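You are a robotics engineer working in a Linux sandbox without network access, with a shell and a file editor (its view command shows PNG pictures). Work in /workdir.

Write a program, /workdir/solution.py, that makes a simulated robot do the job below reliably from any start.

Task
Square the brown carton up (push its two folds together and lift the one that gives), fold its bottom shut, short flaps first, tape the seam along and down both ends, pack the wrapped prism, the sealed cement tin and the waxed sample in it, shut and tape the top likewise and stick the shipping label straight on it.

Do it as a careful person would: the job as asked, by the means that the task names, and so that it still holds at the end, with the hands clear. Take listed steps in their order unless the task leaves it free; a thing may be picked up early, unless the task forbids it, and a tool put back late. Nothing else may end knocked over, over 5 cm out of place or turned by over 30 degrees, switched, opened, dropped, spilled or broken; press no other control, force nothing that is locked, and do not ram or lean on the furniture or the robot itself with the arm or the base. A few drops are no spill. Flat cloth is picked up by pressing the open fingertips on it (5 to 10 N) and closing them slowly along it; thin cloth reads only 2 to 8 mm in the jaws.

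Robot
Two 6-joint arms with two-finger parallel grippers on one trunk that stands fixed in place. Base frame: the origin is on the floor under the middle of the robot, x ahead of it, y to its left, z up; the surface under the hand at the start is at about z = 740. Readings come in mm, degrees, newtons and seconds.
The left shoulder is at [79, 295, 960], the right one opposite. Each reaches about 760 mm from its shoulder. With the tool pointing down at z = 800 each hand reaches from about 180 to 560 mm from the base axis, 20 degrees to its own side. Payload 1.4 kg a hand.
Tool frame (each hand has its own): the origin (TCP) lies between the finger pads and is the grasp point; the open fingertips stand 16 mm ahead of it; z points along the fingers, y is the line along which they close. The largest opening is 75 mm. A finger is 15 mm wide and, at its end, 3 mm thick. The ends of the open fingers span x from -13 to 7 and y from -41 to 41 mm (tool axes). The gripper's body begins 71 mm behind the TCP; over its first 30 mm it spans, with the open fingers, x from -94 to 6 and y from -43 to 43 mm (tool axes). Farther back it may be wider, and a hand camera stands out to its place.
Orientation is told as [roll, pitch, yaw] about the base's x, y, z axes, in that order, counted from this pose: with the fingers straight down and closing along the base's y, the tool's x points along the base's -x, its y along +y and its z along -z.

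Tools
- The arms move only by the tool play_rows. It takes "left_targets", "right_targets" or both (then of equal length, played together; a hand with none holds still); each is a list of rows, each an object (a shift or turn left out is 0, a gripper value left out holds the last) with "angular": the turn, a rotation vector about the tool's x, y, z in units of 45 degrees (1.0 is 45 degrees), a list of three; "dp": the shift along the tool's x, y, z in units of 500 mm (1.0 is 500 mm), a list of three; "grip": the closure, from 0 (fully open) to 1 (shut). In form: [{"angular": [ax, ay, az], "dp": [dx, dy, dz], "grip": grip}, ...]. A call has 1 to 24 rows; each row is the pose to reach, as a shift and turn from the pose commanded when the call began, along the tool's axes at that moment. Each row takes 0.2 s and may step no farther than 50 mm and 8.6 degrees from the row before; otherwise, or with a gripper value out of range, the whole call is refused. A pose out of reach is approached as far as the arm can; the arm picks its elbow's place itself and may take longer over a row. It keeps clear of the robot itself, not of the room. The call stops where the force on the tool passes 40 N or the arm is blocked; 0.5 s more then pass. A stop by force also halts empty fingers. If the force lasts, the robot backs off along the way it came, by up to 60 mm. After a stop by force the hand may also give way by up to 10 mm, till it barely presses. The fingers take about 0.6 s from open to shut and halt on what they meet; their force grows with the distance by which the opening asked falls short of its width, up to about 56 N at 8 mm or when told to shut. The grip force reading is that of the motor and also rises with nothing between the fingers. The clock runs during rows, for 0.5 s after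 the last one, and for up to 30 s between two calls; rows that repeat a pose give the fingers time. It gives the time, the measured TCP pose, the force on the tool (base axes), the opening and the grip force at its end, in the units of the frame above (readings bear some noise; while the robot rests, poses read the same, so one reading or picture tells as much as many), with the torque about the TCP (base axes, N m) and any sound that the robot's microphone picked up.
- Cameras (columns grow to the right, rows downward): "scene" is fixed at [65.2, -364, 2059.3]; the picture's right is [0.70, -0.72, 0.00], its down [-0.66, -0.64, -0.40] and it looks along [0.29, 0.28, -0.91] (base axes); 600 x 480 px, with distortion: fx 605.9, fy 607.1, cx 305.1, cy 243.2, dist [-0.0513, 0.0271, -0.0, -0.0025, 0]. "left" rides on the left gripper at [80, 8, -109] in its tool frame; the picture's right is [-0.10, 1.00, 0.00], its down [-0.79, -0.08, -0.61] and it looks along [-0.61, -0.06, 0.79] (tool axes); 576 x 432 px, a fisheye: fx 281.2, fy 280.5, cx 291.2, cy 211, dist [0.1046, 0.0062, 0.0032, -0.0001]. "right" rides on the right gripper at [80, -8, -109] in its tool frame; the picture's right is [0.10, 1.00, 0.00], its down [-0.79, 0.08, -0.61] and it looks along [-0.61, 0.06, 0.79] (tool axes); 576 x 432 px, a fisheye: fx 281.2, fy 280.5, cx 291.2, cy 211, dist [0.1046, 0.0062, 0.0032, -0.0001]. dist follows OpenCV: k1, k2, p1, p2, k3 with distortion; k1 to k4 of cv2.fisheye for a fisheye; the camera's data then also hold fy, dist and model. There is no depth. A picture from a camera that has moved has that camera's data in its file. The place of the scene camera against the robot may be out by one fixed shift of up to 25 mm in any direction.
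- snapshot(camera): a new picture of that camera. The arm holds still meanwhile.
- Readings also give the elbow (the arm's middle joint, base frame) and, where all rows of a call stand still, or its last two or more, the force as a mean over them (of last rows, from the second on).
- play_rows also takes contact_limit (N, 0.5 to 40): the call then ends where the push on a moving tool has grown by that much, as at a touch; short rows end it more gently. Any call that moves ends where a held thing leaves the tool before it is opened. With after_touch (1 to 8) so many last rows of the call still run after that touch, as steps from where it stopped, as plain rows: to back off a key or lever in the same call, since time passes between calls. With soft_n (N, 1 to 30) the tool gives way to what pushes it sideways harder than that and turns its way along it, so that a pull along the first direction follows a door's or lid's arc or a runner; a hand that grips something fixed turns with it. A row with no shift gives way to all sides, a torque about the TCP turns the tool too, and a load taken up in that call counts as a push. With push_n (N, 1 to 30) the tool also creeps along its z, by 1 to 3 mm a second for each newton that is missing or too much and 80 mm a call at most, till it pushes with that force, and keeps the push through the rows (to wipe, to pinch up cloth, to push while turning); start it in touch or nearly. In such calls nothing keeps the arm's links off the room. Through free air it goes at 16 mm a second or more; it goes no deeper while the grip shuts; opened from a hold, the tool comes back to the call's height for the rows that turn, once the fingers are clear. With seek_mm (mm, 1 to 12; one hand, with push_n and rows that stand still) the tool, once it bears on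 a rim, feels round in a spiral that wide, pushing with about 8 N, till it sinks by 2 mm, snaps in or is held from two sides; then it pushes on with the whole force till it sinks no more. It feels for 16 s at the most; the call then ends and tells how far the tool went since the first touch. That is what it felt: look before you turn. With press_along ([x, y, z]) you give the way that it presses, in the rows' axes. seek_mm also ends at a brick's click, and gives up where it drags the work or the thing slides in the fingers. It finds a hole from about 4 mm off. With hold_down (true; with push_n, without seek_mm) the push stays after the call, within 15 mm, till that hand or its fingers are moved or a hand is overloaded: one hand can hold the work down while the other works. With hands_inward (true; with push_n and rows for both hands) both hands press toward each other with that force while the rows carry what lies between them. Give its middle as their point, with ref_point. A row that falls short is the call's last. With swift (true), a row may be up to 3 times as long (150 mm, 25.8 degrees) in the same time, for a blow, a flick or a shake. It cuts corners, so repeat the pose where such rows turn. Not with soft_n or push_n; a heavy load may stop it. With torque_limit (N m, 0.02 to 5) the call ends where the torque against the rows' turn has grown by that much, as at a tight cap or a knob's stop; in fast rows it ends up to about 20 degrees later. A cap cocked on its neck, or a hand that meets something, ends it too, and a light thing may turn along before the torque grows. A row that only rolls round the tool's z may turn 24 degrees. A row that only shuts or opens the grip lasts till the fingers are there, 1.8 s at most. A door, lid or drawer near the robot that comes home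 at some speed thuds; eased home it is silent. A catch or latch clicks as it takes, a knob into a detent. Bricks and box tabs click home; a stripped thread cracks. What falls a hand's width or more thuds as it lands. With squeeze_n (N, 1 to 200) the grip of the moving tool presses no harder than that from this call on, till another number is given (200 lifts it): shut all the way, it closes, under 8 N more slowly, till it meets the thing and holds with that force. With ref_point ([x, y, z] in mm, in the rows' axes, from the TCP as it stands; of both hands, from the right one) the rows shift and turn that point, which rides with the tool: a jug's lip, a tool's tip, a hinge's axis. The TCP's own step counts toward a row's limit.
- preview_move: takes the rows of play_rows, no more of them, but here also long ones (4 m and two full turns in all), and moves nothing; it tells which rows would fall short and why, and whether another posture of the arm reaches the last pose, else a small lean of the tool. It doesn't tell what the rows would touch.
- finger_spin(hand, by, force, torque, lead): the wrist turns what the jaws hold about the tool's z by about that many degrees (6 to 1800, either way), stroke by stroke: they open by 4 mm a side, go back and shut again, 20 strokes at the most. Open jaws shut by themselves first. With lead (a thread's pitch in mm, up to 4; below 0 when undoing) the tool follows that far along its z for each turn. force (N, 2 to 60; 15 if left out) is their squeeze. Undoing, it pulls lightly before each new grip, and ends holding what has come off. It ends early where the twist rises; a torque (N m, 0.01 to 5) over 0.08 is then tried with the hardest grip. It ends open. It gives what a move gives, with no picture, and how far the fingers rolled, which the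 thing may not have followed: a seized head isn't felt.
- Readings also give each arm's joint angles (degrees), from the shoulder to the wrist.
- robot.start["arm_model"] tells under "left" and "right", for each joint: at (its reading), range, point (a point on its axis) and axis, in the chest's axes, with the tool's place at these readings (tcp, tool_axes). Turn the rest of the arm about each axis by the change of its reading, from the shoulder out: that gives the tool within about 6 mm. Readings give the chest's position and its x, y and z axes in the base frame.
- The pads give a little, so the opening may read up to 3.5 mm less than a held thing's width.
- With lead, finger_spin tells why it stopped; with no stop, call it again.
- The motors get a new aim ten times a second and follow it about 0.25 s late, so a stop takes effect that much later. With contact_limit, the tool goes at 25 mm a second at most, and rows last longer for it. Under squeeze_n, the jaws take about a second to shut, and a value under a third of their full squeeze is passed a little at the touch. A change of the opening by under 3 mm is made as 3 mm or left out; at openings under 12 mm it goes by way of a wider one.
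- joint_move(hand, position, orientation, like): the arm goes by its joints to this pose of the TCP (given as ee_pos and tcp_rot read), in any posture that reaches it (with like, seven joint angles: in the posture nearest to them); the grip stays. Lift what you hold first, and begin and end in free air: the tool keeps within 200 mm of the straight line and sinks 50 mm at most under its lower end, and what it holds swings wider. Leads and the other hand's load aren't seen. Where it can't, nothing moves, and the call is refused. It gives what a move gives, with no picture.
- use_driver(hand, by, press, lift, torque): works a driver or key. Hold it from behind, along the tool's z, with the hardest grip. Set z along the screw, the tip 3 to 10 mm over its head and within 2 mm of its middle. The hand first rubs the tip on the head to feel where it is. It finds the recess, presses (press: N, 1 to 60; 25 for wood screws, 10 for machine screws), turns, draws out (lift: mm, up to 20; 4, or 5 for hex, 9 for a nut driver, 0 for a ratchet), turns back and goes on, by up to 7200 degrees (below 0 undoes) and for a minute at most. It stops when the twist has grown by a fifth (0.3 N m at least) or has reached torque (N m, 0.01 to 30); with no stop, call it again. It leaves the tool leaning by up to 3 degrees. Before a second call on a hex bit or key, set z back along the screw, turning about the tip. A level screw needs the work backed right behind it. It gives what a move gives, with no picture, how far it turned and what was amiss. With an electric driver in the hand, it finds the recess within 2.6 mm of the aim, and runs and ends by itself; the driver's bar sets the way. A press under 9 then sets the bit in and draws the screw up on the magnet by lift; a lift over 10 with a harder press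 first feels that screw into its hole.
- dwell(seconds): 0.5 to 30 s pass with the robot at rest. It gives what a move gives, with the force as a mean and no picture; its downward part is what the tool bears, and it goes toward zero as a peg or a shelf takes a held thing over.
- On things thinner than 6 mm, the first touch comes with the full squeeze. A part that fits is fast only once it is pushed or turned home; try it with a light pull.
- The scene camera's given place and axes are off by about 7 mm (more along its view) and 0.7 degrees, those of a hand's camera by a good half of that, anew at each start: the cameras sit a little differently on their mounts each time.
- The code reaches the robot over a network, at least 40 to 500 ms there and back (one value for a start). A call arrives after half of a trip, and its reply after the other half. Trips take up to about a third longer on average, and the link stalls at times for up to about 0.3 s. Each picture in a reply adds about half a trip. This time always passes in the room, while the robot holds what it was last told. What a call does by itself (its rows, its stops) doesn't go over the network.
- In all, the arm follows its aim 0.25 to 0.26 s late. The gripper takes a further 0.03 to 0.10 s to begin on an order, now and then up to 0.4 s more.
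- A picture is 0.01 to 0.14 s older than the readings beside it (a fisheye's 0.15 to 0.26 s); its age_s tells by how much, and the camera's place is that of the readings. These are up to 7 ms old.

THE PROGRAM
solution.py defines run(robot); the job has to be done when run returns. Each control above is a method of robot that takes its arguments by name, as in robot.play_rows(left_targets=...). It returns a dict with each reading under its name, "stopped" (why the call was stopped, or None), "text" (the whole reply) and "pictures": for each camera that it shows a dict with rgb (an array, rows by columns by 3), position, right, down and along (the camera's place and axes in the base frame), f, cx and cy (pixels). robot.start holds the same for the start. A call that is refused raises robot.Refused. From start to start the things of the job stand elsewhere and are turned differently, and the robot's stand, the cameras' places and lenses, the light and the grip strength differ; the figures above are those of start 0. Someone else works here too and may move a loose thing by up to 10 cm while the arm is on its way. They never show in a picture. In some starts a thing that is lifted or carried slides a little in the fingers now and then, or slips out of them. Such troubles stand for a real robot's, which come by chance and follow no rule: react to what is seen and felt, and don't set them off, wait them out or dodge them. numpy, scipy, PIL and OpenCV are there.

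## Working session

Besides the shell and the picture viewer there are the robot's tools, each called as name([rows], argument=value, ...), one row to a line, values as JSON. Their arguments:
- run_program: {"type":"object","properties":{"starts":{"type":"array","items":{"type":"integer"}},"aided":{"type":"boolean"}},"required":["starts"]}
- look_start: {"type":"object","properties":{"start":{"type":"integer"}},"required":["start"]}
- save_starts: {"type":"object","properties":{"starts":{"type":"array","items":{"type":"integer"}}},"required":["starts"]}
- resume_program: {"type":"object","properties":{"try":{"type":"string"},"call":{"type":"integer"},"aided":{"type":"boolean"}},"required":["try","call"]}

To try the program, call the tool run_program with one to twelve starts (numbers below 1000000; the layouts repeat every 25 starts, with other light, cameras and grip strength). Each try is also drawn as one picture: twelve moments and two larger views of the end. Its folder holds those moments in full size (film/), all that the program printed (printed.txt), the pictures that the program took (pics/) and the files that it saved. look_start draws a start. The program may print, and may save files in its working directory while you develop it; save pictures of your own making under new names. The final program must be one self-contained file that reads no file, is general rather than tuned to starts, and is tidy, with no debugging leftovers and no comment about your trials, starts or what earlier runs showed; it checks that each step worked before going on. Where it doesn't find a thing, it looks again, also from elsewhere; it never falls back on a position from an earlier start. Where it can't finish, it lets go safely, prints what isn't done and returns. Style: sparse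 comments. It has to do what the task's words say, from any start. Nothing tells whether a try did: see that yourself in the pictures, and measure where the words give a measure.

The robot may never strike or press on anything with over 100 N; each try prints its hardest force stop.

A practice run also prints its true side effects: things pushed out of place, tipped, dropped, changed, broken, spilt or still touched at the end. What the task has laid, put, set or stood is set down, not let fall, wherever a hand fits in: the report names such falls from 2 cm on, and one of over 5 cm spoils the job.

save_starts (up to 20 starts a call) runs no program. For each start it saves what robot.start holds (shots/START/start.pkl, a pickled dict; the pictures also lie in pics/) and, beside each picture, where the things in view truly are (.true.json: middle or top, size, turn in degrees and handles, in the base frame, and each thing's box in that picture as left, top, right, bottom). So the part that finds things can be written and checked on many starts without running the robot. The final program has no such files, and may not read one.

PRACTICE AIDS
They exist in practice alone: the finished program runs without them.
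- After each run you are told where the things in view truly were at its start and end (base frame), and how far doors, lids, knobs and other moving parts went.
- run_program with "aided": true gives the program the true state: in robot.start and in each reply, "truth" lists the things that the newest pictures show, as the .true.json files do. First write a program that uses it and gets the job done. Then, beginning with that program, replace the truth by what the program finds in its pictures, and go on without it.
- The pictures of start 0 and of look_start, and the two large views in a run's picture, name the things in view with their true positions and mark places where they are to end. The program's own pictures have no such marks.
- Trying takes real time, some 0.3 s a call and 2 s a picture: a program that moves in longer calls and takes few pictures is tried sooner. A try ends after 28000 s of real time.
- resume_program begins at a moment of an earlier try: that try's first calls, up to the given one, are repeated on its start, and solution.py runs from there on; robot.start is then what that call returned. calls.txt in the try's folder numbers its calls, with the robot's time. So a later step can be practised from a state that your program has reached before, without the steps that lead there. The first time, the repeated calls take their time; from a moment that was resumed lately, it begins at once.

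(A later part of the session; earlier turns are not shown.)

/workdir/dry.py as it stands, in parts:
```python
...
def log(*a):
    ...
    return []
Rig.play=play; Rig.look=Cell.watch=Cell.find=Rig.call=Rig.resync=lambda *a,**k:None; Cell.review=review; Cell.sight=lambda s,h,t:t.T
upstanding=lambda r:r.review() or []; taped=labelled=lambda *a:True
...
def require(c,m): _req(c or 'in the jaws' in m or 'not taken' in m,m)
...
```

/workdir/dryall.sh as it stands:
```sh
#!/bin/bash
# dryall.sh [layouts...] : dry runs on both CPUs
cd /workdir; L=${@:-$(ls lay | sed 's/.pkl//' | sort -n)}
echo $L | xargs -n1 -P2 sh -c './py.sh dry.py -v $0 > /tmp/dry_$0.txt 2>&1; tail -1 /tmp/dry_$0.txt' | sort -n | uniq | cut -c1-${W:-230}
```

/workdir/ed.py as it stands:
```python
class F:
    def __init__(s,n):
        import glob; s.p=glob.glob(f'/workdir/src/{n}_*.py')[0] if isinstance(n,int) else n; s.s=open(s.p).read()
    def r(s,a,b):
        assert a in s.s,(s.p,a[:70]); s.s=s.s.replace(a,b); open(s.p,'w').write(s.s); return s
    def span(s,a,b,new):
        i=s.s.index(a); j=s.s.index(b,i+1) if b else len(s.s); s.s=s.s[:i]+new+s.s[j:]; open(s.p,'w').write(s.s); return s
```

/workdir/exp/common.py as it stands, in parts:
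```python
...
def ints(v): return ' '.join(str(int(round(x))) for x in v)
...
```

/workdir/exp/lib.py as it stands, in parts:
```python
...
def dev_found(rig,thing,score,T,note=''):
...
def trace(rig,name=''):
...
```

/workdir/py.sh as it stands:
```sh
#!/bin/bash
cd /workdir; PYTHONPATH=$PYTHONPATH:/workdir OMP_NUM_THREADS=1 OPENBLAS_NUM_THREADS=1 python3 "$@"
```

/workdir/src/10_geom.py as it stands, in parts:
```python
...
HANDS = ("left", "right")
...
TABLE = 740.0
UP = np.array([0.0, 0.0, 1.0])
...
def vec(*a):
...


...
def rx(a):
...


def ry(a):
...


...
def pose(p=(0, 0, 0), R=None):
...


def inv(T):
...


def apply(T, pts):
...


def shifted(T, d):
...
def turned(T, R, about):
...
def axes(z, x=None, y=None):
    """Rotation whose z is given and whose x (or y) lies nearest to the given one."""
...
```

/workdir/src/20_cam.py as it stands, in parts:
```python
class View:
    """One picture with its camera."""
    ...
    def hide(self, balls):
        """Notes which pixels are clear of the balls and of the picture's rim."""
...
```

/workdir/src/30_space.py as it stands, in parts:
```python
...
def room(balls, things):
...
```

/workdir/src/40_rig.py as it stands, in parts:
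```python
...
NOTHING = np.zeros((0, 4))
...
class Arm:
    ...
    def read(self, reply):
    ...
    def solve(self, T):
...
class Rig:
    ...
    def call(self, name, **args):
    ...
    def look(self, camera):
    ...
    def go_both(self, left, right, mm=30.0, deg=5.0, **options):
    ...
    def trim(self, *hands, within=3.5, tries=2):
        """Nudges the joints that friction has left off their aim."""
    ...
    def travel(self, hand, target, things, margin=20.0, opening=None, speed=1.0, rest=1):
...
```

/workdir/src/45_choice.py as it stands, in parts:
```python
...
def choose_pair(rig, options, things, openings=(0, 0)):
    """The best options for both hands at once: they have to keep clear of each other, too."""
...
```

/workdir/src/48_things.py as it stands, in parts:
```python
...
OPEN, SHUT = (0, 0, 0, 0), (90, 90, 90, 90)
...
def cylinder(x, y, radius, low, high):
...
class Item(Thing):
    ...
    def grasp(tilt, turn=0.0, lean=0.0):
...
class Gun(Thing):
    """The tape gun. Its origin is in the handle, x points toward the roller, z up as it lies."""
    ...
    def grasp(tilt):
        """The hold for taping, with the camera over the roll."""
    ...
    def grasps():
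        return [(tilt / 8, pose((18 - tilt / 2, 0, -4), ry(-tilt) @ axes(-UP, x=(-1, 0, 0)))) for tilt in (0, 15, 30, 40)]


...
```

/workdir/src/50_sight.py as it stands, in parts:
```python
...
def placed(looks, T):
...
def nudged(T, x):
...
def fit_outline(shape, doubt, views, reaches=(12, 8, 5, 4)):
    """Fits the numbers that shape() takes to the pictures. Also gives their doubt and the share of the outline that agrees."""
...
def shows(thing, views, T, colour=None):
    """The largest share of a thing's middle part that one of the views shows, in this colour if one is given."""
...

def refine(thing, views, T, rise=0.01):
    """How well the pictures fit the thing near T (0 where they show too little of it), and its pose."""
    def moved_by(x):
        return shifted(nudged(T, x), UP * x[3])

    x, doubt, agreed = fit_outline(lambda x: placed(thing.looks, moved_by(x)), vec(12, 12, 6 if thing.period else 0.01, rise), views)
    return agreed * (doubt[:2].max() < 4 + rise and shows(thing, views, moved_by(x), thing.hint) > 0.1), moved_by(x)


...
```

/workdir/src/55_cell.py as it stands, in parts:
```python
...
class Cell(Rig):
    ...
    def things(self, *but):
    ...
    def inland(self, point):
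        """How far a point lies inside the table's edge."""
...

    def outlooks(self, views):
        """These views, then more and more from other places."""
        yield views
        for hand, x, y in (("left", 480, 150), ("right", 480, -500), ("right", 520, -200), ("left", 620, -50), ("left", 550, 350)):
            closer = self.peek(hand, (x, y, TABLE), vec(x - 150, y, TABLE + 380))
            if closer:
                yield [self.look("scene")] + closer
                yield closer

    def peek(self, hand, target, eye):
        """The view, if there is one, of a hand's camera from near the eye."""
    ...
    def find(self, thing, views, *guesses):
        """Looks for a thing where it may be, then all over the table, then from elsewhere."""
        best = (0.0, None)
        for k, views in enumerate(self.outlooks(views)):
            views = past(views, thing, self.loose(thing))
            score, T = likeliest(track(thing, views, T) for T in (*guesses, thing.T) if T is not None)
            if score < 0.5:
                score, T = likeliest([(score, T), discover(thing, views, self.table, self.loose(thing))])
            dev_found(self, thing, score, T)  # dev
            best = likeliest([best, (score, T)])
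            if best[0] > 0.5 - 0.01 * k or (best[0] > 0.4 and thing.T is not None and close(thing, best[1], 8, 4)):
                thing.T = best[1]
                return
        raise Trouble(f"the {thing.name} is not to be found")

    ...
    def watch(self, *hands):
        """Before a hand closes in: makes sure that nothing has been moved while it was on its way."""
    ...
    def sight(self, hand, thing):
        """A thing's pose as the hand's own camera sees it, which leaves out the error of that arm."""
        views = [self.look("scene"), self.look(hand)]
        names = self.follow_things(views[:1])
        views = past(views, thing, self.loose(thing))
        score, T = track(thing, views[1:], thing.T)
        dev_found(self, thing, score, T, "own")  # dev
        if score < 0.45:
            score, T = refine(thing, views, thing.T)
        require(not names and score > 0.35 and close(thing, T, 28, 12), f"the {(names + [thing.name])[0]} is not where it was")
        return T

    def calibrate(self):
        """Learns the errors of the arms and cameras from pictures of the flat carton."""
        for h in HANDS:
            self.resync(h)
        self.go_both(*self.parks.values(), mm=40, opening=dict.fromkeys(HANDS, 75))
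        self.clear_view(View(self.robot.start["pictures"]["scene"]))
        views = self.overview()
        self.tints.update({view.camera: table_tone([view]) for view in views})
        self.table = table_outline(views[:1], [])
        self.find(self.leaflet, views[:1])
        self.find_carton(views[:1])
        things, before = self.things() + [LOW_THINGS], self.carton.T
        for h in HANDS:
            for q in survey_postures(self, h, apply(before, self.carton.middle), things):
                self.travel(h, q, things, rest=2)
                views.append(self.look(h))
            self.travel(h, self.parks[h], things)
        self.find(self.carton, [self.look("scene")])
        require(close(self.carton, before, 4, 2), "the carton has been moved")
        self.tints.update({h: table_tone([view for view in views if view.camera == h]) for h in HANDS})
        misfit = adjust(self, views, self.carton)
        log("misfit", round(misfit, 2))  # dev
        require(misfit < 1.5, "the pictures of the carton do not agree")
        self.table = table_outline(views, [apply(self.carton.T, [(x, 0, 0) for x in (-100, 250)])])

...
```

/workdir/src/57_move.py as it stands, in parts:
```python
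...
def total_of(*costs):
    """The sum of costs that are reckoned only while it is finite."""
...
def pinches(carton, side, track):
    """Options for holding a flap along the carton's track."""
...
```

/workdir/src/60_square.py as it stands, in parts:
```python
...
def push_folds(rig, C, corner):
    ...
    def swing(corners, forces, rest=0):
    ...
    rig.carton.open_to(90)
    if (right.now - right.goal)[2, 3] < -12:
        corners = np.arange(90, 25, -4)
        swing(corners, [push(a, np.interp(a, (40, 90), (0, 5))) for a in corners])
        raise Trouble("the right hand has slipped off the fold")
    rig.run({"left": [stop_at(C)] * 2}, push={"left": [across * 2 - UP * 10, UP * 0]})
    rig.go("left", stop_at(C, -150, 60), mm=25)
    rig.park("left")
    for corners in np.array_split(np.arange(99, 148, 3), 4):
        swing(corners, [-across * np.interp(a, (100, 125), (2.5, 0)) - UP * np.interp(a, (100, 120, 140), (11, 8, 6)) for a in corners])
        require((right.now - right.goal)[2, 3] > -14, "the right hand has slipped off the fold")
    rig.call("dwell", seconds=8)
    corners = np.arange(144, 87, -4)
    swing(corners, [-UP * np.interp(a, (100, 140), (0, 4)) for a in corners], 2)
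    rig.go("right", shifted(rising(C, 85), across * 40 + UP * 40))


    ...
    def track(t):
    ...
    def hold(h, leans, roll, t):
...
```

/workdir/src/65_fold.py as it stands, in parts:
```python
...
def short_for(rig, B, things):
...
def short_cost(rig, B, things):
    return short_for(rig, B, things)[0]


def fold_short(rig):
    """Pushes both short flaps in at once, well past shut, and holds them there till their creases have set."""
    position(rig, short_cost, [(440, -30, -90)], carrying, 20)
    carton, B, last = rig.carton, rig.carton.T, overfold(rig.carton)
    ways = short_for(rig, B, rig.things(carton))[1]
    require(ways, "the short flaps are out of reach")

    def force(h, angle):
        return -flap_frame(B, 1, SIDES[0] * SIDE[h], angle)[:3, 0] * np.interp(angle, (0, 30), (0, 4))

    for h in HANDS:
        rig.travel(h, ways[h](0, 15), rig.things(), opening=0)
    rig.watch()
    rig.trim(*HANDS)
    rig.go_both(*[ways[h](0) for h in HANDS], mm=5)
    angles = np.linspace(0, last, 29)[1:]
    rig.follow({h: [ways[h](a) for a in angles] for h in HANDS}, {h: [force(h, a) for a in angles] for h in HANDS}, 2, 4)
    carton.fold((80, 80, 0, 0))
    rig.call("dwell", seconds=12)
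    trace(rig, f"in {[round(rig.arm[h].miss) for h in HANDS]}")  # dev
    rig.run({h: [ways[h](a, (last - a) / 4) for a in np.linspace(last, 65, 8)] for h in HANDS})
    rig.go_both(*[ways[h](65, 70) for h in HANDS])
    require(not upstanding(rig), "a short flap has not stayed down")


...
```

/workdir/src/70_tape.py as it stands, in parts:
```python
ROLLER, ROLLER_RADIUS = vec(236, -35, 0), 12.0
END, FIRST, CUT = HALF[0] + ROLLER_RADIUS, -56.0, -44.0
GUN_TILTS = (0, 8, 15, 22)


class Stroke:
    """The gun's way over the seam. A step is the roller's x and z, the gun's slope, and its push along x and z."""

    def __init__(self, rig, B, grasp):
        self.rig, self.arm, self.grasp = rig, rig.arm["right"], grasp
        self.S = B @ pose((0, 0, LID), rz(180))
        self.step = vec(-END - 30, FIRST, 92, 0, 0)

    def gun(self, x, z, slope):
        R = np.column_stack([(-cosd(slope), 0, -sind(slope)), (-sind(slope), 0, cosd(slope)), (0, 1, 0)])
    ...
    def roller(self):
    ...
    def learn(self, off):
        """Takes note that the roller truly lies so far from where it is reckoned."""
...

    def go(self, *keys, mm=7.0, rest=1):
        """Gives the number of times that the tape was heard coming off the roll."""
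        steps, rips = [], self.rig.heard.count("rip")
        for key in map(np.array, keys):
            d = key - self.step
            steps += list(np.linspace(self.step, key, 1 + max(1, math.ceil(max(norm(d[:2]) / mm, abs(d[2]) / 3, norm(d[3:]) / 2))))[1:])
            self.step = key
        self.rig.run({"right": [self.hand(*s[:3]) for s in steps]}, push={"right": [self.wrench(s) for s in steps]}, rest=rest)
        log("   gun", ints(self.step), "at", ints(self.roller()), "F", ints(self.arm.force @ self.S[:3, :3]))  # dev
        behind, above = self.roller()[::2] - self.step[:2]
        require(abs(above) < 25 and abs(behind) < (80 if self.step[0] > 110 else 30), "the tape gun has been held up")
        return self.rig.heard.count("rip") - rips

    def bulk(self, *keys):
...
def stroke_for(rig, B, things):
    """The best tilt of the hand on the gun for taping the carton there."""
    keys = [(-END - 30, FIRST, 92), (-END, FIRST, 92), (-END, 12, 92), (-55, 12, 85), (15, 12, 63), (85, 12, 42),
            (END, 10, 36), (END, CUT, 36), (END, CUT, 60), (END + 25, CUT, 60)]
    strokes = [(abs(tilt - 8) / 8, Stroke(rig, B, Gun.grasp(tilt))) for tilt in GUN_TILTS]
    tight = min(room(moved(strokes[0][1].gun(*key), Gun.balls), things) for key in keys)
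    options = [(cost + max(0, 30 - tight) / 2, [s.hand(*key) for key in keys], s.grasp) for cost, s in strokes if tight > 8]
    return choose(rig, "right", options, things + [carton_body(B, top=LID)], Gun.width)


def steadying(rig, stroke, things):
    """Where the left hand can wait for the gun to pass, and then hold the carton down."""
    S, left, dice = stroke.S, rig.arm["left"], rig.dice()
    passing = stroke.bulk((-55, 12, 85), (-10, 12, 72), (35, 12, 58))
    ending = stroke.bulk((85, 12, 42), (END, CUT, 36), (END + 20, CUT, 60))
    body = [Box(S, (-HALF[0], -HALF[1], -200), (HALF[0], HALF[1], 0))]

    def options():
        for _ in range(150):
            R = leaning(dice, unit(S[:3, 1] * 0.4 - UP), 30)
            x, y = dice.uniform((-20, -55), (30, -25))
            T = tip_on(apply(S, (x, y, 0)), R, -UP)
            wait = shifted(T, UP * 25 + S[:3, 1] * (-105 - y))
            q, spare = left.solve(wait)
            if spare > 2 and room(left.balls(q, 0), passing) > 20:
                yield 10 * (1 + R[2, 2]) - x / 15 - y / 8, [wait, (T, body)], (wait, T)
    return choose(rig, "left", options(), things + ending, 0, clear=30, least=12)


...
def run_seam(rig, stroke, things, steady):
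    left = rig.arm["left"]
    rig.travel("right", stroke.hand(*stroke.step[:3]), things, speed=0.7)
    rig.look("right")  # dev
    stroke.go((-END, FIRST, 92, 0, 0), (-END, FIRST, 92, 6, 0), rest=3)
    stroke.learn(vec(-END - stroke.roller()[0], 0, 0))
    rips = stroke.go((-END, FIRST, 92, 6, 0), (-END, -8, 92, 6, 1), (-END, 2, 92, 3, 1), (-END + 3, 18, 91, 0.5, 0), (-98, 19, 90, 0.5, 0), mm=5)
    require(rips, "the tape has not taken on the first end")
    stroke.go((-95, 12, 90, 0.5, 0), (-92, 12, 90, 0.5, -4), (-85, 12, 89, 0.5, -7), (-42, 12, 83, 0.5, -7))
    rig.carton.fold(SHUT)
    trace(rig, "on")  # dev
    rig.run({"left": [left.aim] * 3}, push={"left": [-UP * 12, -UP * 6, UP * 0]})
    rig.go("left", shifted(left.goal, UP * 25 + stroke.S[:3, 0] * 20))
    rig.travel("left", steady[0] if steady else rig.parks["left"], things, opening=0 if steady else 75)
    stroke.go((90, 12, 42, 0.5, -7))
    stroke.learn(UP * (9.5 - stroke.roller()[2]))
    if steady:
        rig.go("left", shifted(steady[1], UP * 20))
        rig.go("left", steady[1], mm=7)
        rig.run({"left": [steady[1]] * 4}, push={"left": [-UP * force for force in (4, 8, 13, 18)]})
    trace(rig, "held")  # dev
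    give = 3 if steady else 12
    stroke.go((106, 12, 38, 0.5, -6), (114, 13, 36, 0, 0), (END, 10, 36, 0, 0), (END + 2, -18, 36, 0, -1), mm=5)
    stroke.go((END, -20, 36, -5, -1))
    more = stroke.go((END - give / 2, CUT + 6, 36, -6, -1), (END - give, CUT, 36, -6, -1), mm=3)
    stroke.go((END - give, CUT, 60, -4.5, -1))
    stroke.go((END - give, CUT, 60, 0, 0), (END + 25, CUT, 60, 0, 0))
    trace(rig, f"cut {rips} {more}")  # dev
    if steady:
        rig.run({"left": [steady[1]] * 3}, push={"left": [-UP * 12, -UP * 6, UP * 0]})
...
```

View /workdir/v/a.png

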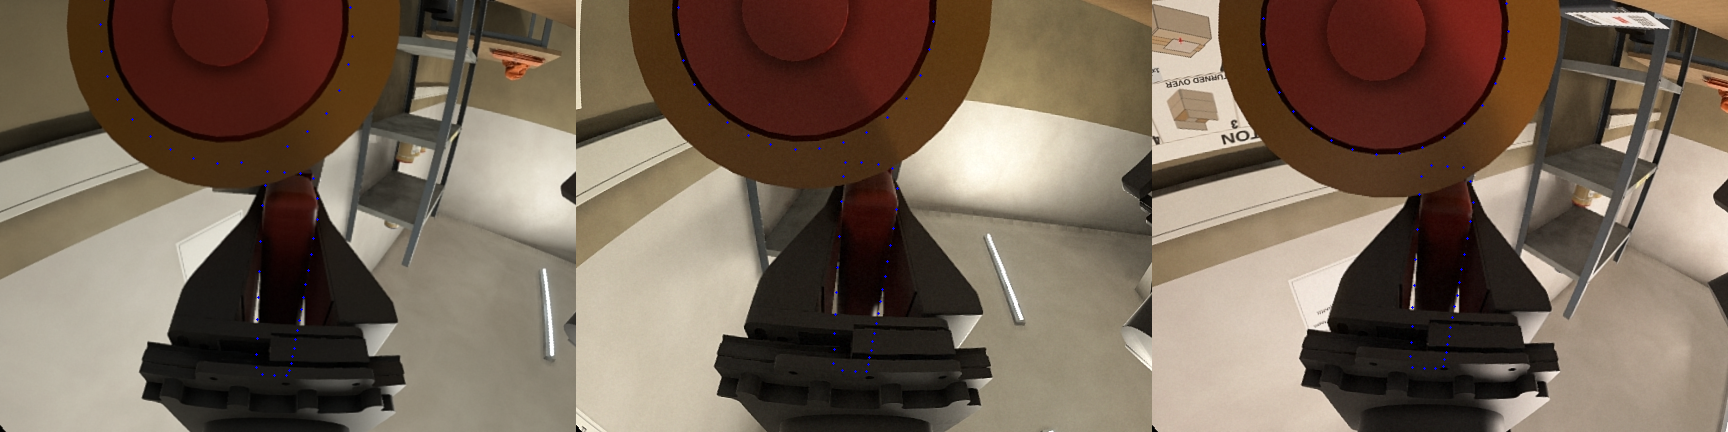

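```bash
cd /workdir && cat > /tmp/a.py <<'E'
exec(open('/workdir/dev.py').read())
R=[]
for run,d,H,g,t in pickle.load(open('/tmp/inhand.pkl','rb')):
    v=View.__new__(View); v.__dict__.update(d); v.shares={}
    v.clear=np.pad(np.ones((v.h-4,v.w-4),np.float32),2); G=H@inv(g); P=g[:3,3]
    def mv(x): return G@turned(pose((x[0],x[1],x[2])),ry(x[3]),P)
    x=np.zeros(4)
    x,left,ag=fit_outline(lambda x:placed({'red':[cylinder(128,26,38.3,24,25)]},mv(x)),vec(5,3,2,5),[v],(10,6,3,2))
    T=mv(x); o=apply(inv(G)@T,ROLLER); s=''
    if t:
        h=apply(inv(G),t['handles'][0]); c=apply(inv(G),t['centre']); s=f"true hub {ints(h+(c-h-(94.5,17,0))*128/94.5)} roller z {h[2]+(c[2]-h[2])*2.5:.0f}"
    print(run,x,f'{ag:.2f} hub',ints(apply(inv(G)@T,(128,26,0))-(128,26,0)),'roller z',round(o[2]),s)
E
./py.sh /tmp/a.py 2>&1 | tail -24
```

```text
110_start17 [ 3.9  0.6 -0.3  4.3] 0.86 hub 4 1 -6 roller z -14 true hub 3 -1 -6 roller z -17
110_start17 [ 3.4  0.6 -0.2  3.3] 0.86 hub 4 1 -5 roller z -11 true hub 1 -2 -4 roller z -13
110_start11 [2.2 0.5 0.  0.6] 0.85 hub 2 1 -1 roller z -2 true hub -2 -3 1 roller z -0
110_start11 [-0.1  0.3 -0.   0.1] 0.86 hub 0 0 0 roller z 0 true hub -6 -4 2 roller z 1
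109_start8 [1.8 0.5 0.  0.5] 0.86 hub 2 1 -1 roller z -1 true hub 0 -5 0 roller z -1
109_start8 [1.9 0.2 0.  0.7] 0.86 hub 2 0 -1 roller z -2 true hub -1 -3 2 roller z 1
109_start8 [ 0.2  0.4 -0.   0.3] 0.86 hub 0 0 0 roller z -1 true hub -3 1 2 roller z 0
109_start7 [ 0.4  0.6 -0.   0.3] 0.86 hub 0 1 0 roller z -1 true hub -6 -3 -2 roller z -5
109_start7 [ 0.1  1.1  0.1 -0.2] 0.86 hub 0 1 0 roller z 1 true hub -6 -3 -1 roller z -4
109_start7 [-1.7  1.1  0.1 -0.9] 0.86 hub -2 1 1 roller z 3 true hub -7 0 -1 roller z -3
108_start0 [-0.5  0.1 -0.1  0.5] 0.85 hub 0 0 -1 roller z -2 true hub -4 -4 -2 roller z -3
108_start0 [ 0.5  0.4 -0.1  1.2] 0.85 hub 1 0 -2 roller z -4 true hub -1 -2 -2 roller z -4
108_start6 [1.5 0.6 0.  0.5] 0.86 hub 2 1 -1 roller z -2 true hub 1 0 0 roller z -2
108_start6 [-0.3  1.1 -0.1  0.8] 0.86 hub 0 1 -1 roller z -3 true hub -2 1 -1 roller z -5
108_start6 [-0.4  0.8 -0.2  1.3] 0.86 hub 0 1 -2 roller z -4 true hub 0 0 0 roller z -3
108_start6 [-0.8  0.6 -0.2  1.1] 0.86 hub -1 1 -2 roller z -4 true hub 1 -1 1 roller z -2
108_start6 [-0.1  0.3 -0.2  1.5] 0.86 hub 0 0 -2 roller z -5 true hub 2 -1 -1 roller z -4
109_start15 [ 0.  -0.3 -0.3  2. ] 0.86 hub 0 0 -3 roller z -7 true hub 0 -2 0 roller z -1
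109_start15 [-0.9 -0.2 -0.2  1.3] 0.86 hub -1 0 -2 roller z -4 true hub -1 -2 -2 roller z -5
108_start5 [1.9 1.9 0.1 0.3] 0.85 hub 2 2 0 roller z -1 true hub -2 -1 0 roller z 0
108_start5 [ 3.3  0.3 -0.1  2.4] 0.65 hub 4 0 -3 roller z -8 true hub 0 -1 -6 roller z -15
108_start5 [2.8 1.7 0.1 0.8] 0.85 hub 3 2 -1 roller z -2 true hub -1 -1 0 roller z -1
```

```bash
cd /workdir && cat > /tmp/e.py <<'E'
from ed import F
F(50).r('''def refine(thing, views, T, rise=0.01):
    """How well the pictures fit the thing near T (0 where they show too little of it), and its pose."""
    def moved_by(x):
        return shifted(nudged(T, x), UP * x[3])

    x, doubt, agreed = fit_outline(lambda x: placed(thing.looks, moved_by(x)), vec(12, 12, 6 if thing.period else 0.01, rise), views)
    return agreed * (doubt[:2].max() < 4 + rise and shows(thing, views, moved_by(x), thing.hint) > 0.1), moved_by(x)
''','''def refine(thing, views, T, within=4):
    """How well the pictures fit the thing near T (0 where they do not place it within so many mm), and its pose."""
    x, doubt, agreed = fit_outline(lambda x: placed(thing.looks, nudged(T, x)), vec(12, 12, 6 if thing.period else 0.01), views)
    return agreed * (doubt[:2].max() < within and shows(thing, views, nudged(T, x), thing.hint) > 0.1), nudged(T, x)
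''')
F(55).span('''        score, T = track(thing, views[1:], thing.T)''','''        require(not names and''','''        score, T = track(thing, views[1:], thing.T)
        dev_found(self, thing, score, T, "own")  # dev
        if score < 0.45:
            score, T = refine(thing, views, thing.T, 99)
''').span('''    def outlooks''','''            if closer:''','''    def outlooks(self, views, thing):
        """These views, then more and more from other places."""
        yield views
        spots = [("left", 480, 150), ("right", 480, -500), ("right", 520, -200), ("left", 620, -50), ("left", 550, 350)]
        if thing.T is not None:
            x, y, _ = apply(thing.T, thing.middle)
            spots = sorted(spots + [(HANDS[int(y < 0)], x, y)], key=lambda spot: math.dist(spot[1:], (x, y)))
        for hand, x, y in spots:
            closer = self.peek(hand, (x, y, TABLE), vec(x - 150, y, TABLE + 380))
''').r("self.outlooks(views))","self.outlooks(views, thing))")
F(60).span('''    for corners in np.array_split''','''    rig.call("dwell", seconds=8)''','''    corners = np.arange(99, 142, 3)
    swing(corners, [-across * np.interp(a, (100, 125), (2.5, 0)) - UP * np.interp(a, (100, 120, 140), (11, 8, 7)) for a in corners], 2)
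''').r("np.arange(144, 87, -4)","np.arange(136, 87, -4)")
F(48).r('''        return [(tilt / 8, pose((18 - tilt / 2, 0, -4), ry(-tilt) @ axes(-UP, x=(-1, 0, 0)))) for tilt in (0, 15, 30, 40)]''',
'''        return [(abs(tilt) / 8 + abs(lean), pose((18 - tilt / 2 * (tilt > 0), 0, -4), rx(lean) @ ry(-tilt) @ axes(-UP, x=(-1, 0, 0))))
                for tilt in (0, 15, 30, 40) for lean in (0, -13, 13, -26, 26)]''')
F(65).r('''def fold_short(rig):''','''def truing_for(rig, B, things):
    return choose_pair(rig, lambda h: pinches(rig.carton, int(h == "left"), [B]), things, (38, 38))


def true_up(rig):
    """Sets the corners square with a pinch on each short flap; askew, the carton would collapse when they are pushed."""
    B = rig.carton.T
    grasps = truing_for(rig, B, rig.things(rig.carton))[1]
    require(grasps, "the short flaps are out of reach")
    above = [B @ grasps[h] @ pose((0, 0, -45)) for h in HANDS]
    for h, T in zip(HANDS, above):
        rig.travel(h, T, rig.things(), opening=38)
    rig.watch()
    rig.trim(*HANDS)
    rig.go_both(*[B @ grasps[h] for h in HANDS], mm=10)
    rig.run({h: [arm.aim] for h, arm in rig.arm.items()}, dict.fromkeys(HANDS, 0), rest=8)
    trace(rig, "trued")  # dev
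    require(all(1.2 < arm.opening < 6 for arm in rig.arm.values()), "a short flap is not in the jaws")
    rig.run({h: [arm.aim] for h, arm in rig.arm.items()}, dict.fromkeys(HANDS, 32), rest=2)
    rig.go_both(*above, mm=15)
    trace(rig, "left")  # dev


def fold_short(rig):''').r('''    return short_for(rig, B, things)[0]
''','''    return total_of(lambda: short_for(rig, B, things)[0], lambda: truing_for(rig, B, things)[0] - 12 if rig.carton.lower == OPEN else 0)
''').r('''    for h in HANDS:
        rig.travel(h, ways[h](0, 15)''','''    if carton.lower == carton.upper == OPEN:
        true_up(rig)
    for h in HANDS:
        rig.travel(h, ways[h](0, 15)''')
F(70).r('''GUN_TILTS = (0, 8, 15, 22)
''','''GUN_TILTS = (0, 8, 15, 22)
STATIONS = [(-END - 30, FIRST, 92), (-END, FIRST, 92), (-END, 12, 92), (-55, 12, 85), (15, 12, 63), (85, 12, 42),
            (END, 10, 36), (END, CUT, 36), (END, CUT, 60), (END + 25, CUT, 60)]


def on_top(x):
    return x, 12, np.interp(x, (-92, -42, 90), (90, 83, 42))
''').r('''        self.step = vec(-END - 30, FIRST, 92, 0, 0)
''','''        self.step = vec(-END - 30, FIRST, 92, 0, 0)
        self.brink = next((x for x in range(40, 90, 5) if rig.inland(apply(self.S, (x, 0, 0))) < 20), 90)
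''').r('''    def go(self, *keys''','''    def check_hold(self):
        """Sees by the hub of the roll how the gun has slid or sagged in the fingers, and allows for that."""
        def slid(x):
            return turned(pose(x[:3]), ry(x[3]), arm.grasp[:3, 3])

        arm, view = self.arm, self.rig.look("right")
        view.hide(NOTHING)
        x, _, agreed = fit_outline(lambda x: placed({"red": Gun.looks["red"][1:]}, arm.now @ inv(arm.grasp) @ slid(x)),
                                   vec(5, 3, 2, 5), [view], (18, 10, 6, 3, 2))
        log("   hold", x, round(agreed, 2))  # dev
        require(agreed > 0.4 and abs(x[3]) < 20, "the tape gun has slipped in the fingers")
        upright, self.grasp = pose(ROLLER - apply(slid(x), ROLLER)) @ self.grasp, inv(slid(x)) @ self.grasp
        if min(arm.solve(self.hand(*key))[1] for key in STATIONS) < 2:
            self.grasp = upright
        arm.hold(arm.held, inv(slid(x)) @ arm.grasp)

    def go(self, *keys''').span('''    keys = [(-END - 30, FIRST, 92)''','''    strokes = [''','').r("for key in keys)\n    options","for key in STATIONS)\n    options").r("[s.hand(*key) for key in keys]","[s.hand(*key) for key in STATIONS]"
).r('''    passing = stroke.bulk((-55, 12, 85), (-10, 12, 72), (35, 12, 58))
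    ending = stroke.bulk((85, 12, 42), (END, CUT, 36), (END + 20, CUT, 60))
''','''    passing = stroke.bulk(*map(on_top, (-55, -10, 35)))
    ending = stroke.bulk(on_top(stroke.brink - 3), (END, CUT, 36), (END + 20, CUT, 60))
''').r('''dice.uniform((-20, -55), (30, -25))''','''dice.uniform((max(-55, stroke.brink - 110), -60), (stroke.brink - 60, -25))''').r('''            if spare > 2 and room(left''','''            if spare > 2 and rig.inland(apply(S, (x, y, 0))) > 20 and room(left'''
).r('''    options = [(cost + max(0, 30 - tight) / 2, [s.hand(*key) for key in STATIONS], s.grasp) for cost, s in strokes if tight > 8]''',
'''    options = [(cost + max(0, 30 - tight) / 2 + (90 - s.brink) / 5, [s.hand(*key) for key in STATIONS], s.grasp)
               for cost, s in strokes if tight > 8]''').r('''    rig.look("right")  # dev
''','''    stroke.check_hold()
''').r('''    stroke.go((90, 12, 42, 0.5, -7))
    stroke.learn(UP * (9.5 - stroke.roller()[2]))
    if steady:
''','''    stroke.check_hold()
    if steady:
        stroke.go((*on_top(stroke.brink), 0.5, -7))
''').r('''    trace(rig, "held")  # dev
''','''    stroke.go((*on_top(90), 0.5, -7))
    stroke.check_hold()
    stroke.learn(UP * (9.5 - stroke.roller()[2]))
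    trace(rig, "held")  # dev
''')
F('/workdir/dry.py').r("Rig.play=play;","Cell.peek=lambda *a:[]; Stroke.check_hold=lambda s:0; Rig.play=play;")
E
python3 /tmp/e.py; cp runs/110_start17/mark2.pkl lay/17.pkl; W=250 ./dryall.sh 11 5 8 4; tail -5 /tmp/dry_11.txt | cut -c1-200
```

```text
AttributeError: 'NoneType' object has no attribute 'T'
                              ~~~~^^^^^^^^^^^^^^^^^^^^^^^^^^^^^^^^^^
  File "/workdir/src/50_sight.py", line 62, in past
    far = {t: norm(apply(t.T, t.middle) - view.T[:3, 3]) for t in (thing, *others) if t.T is not None}
                                          ^^^^^^
AttributeError: 'NoneType' object has no attribute 'T'
```

```bash
cd /workdir && ls && cat mk.sh brief.sh dryall.sh && grep -n "taped" dry.py && wc -l src/*
```

```text
__pycache__
brief.sh
crop.py
dev.py
dry.py
dryall.sh
ed.py
exp
lay
mk.sh
mont.py
old
pics
py.sh
runs
shots
show.sh
solution.py
src
start0
v
zoom.py
#!/bin/bash
# mk.sh LAST_STEP [markK.pkl [experiment.py]] -> solution.py (dev build)
cd /workdir
cat src/[1-8]*.py exp/common.py exp/lib.py > solution.py; echo "LAST=${1:-99}" >> solution.py
[ -n "$2" ] && python3 -c "import base64,zlib;print('SAVED='+repr(base64.b64encode(zlib.compress(open('$2','rb').read()))))" >> solution.py
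[ -n "$3" ] && cat $3 >> solution.py; python3 -m py_compile solution.py
#!/bin/bash
# brief.sh N : troubles of the last N runs
for R in $(ls -d /workdir/runs/* | sort -V | tail -${1:-1}); do echo "# $(basename $R)"; awk '/^== /{s=$2} /TROUBLE|FAILED|DONE|Error|MOVED|!!/{sub(/^(rip |snap |click |thud )+/,""); print s": "$0}' $R/log.txt | cut -c1-${W:-170} | head -${N:-12}; done
#!/bin/bash
# dryall.sh [layouts...] : dry runs on both CPUs
cd /workdir; L=${@:-$(ls lay | sed 's/.pkl//' | sort -n)}
echo $L | xargs -n1 -P2 sh -c './py.sh dry.py -v $0 > /tmp/dry_$0.txt 2>&1; tail -1 /tmp/dry_$0.txt' | sort -n | uniq | cut -c1-${W:-230}
24:upstanding=lambda r:r.review() or []; taped=labelled=lambda *a:True
   196 src/10_geom.py
    68 src/20_cam.py
    77 src/30_space.py
   397 src/40_rig.py
    87 src/45_choice.py
   197 src/48_things.py
   248 src/50_sight.py
    98 src/52_calib.py
   210 src/55_cell.py
   322 src/57_move.py
   163 src/60_square.py
   210 src/65_fold.py
   221 src/70_tape.py
    98 src/72_pack.py
   141 src/74_label.py
    63 src/80_job.py
  2796 total
```

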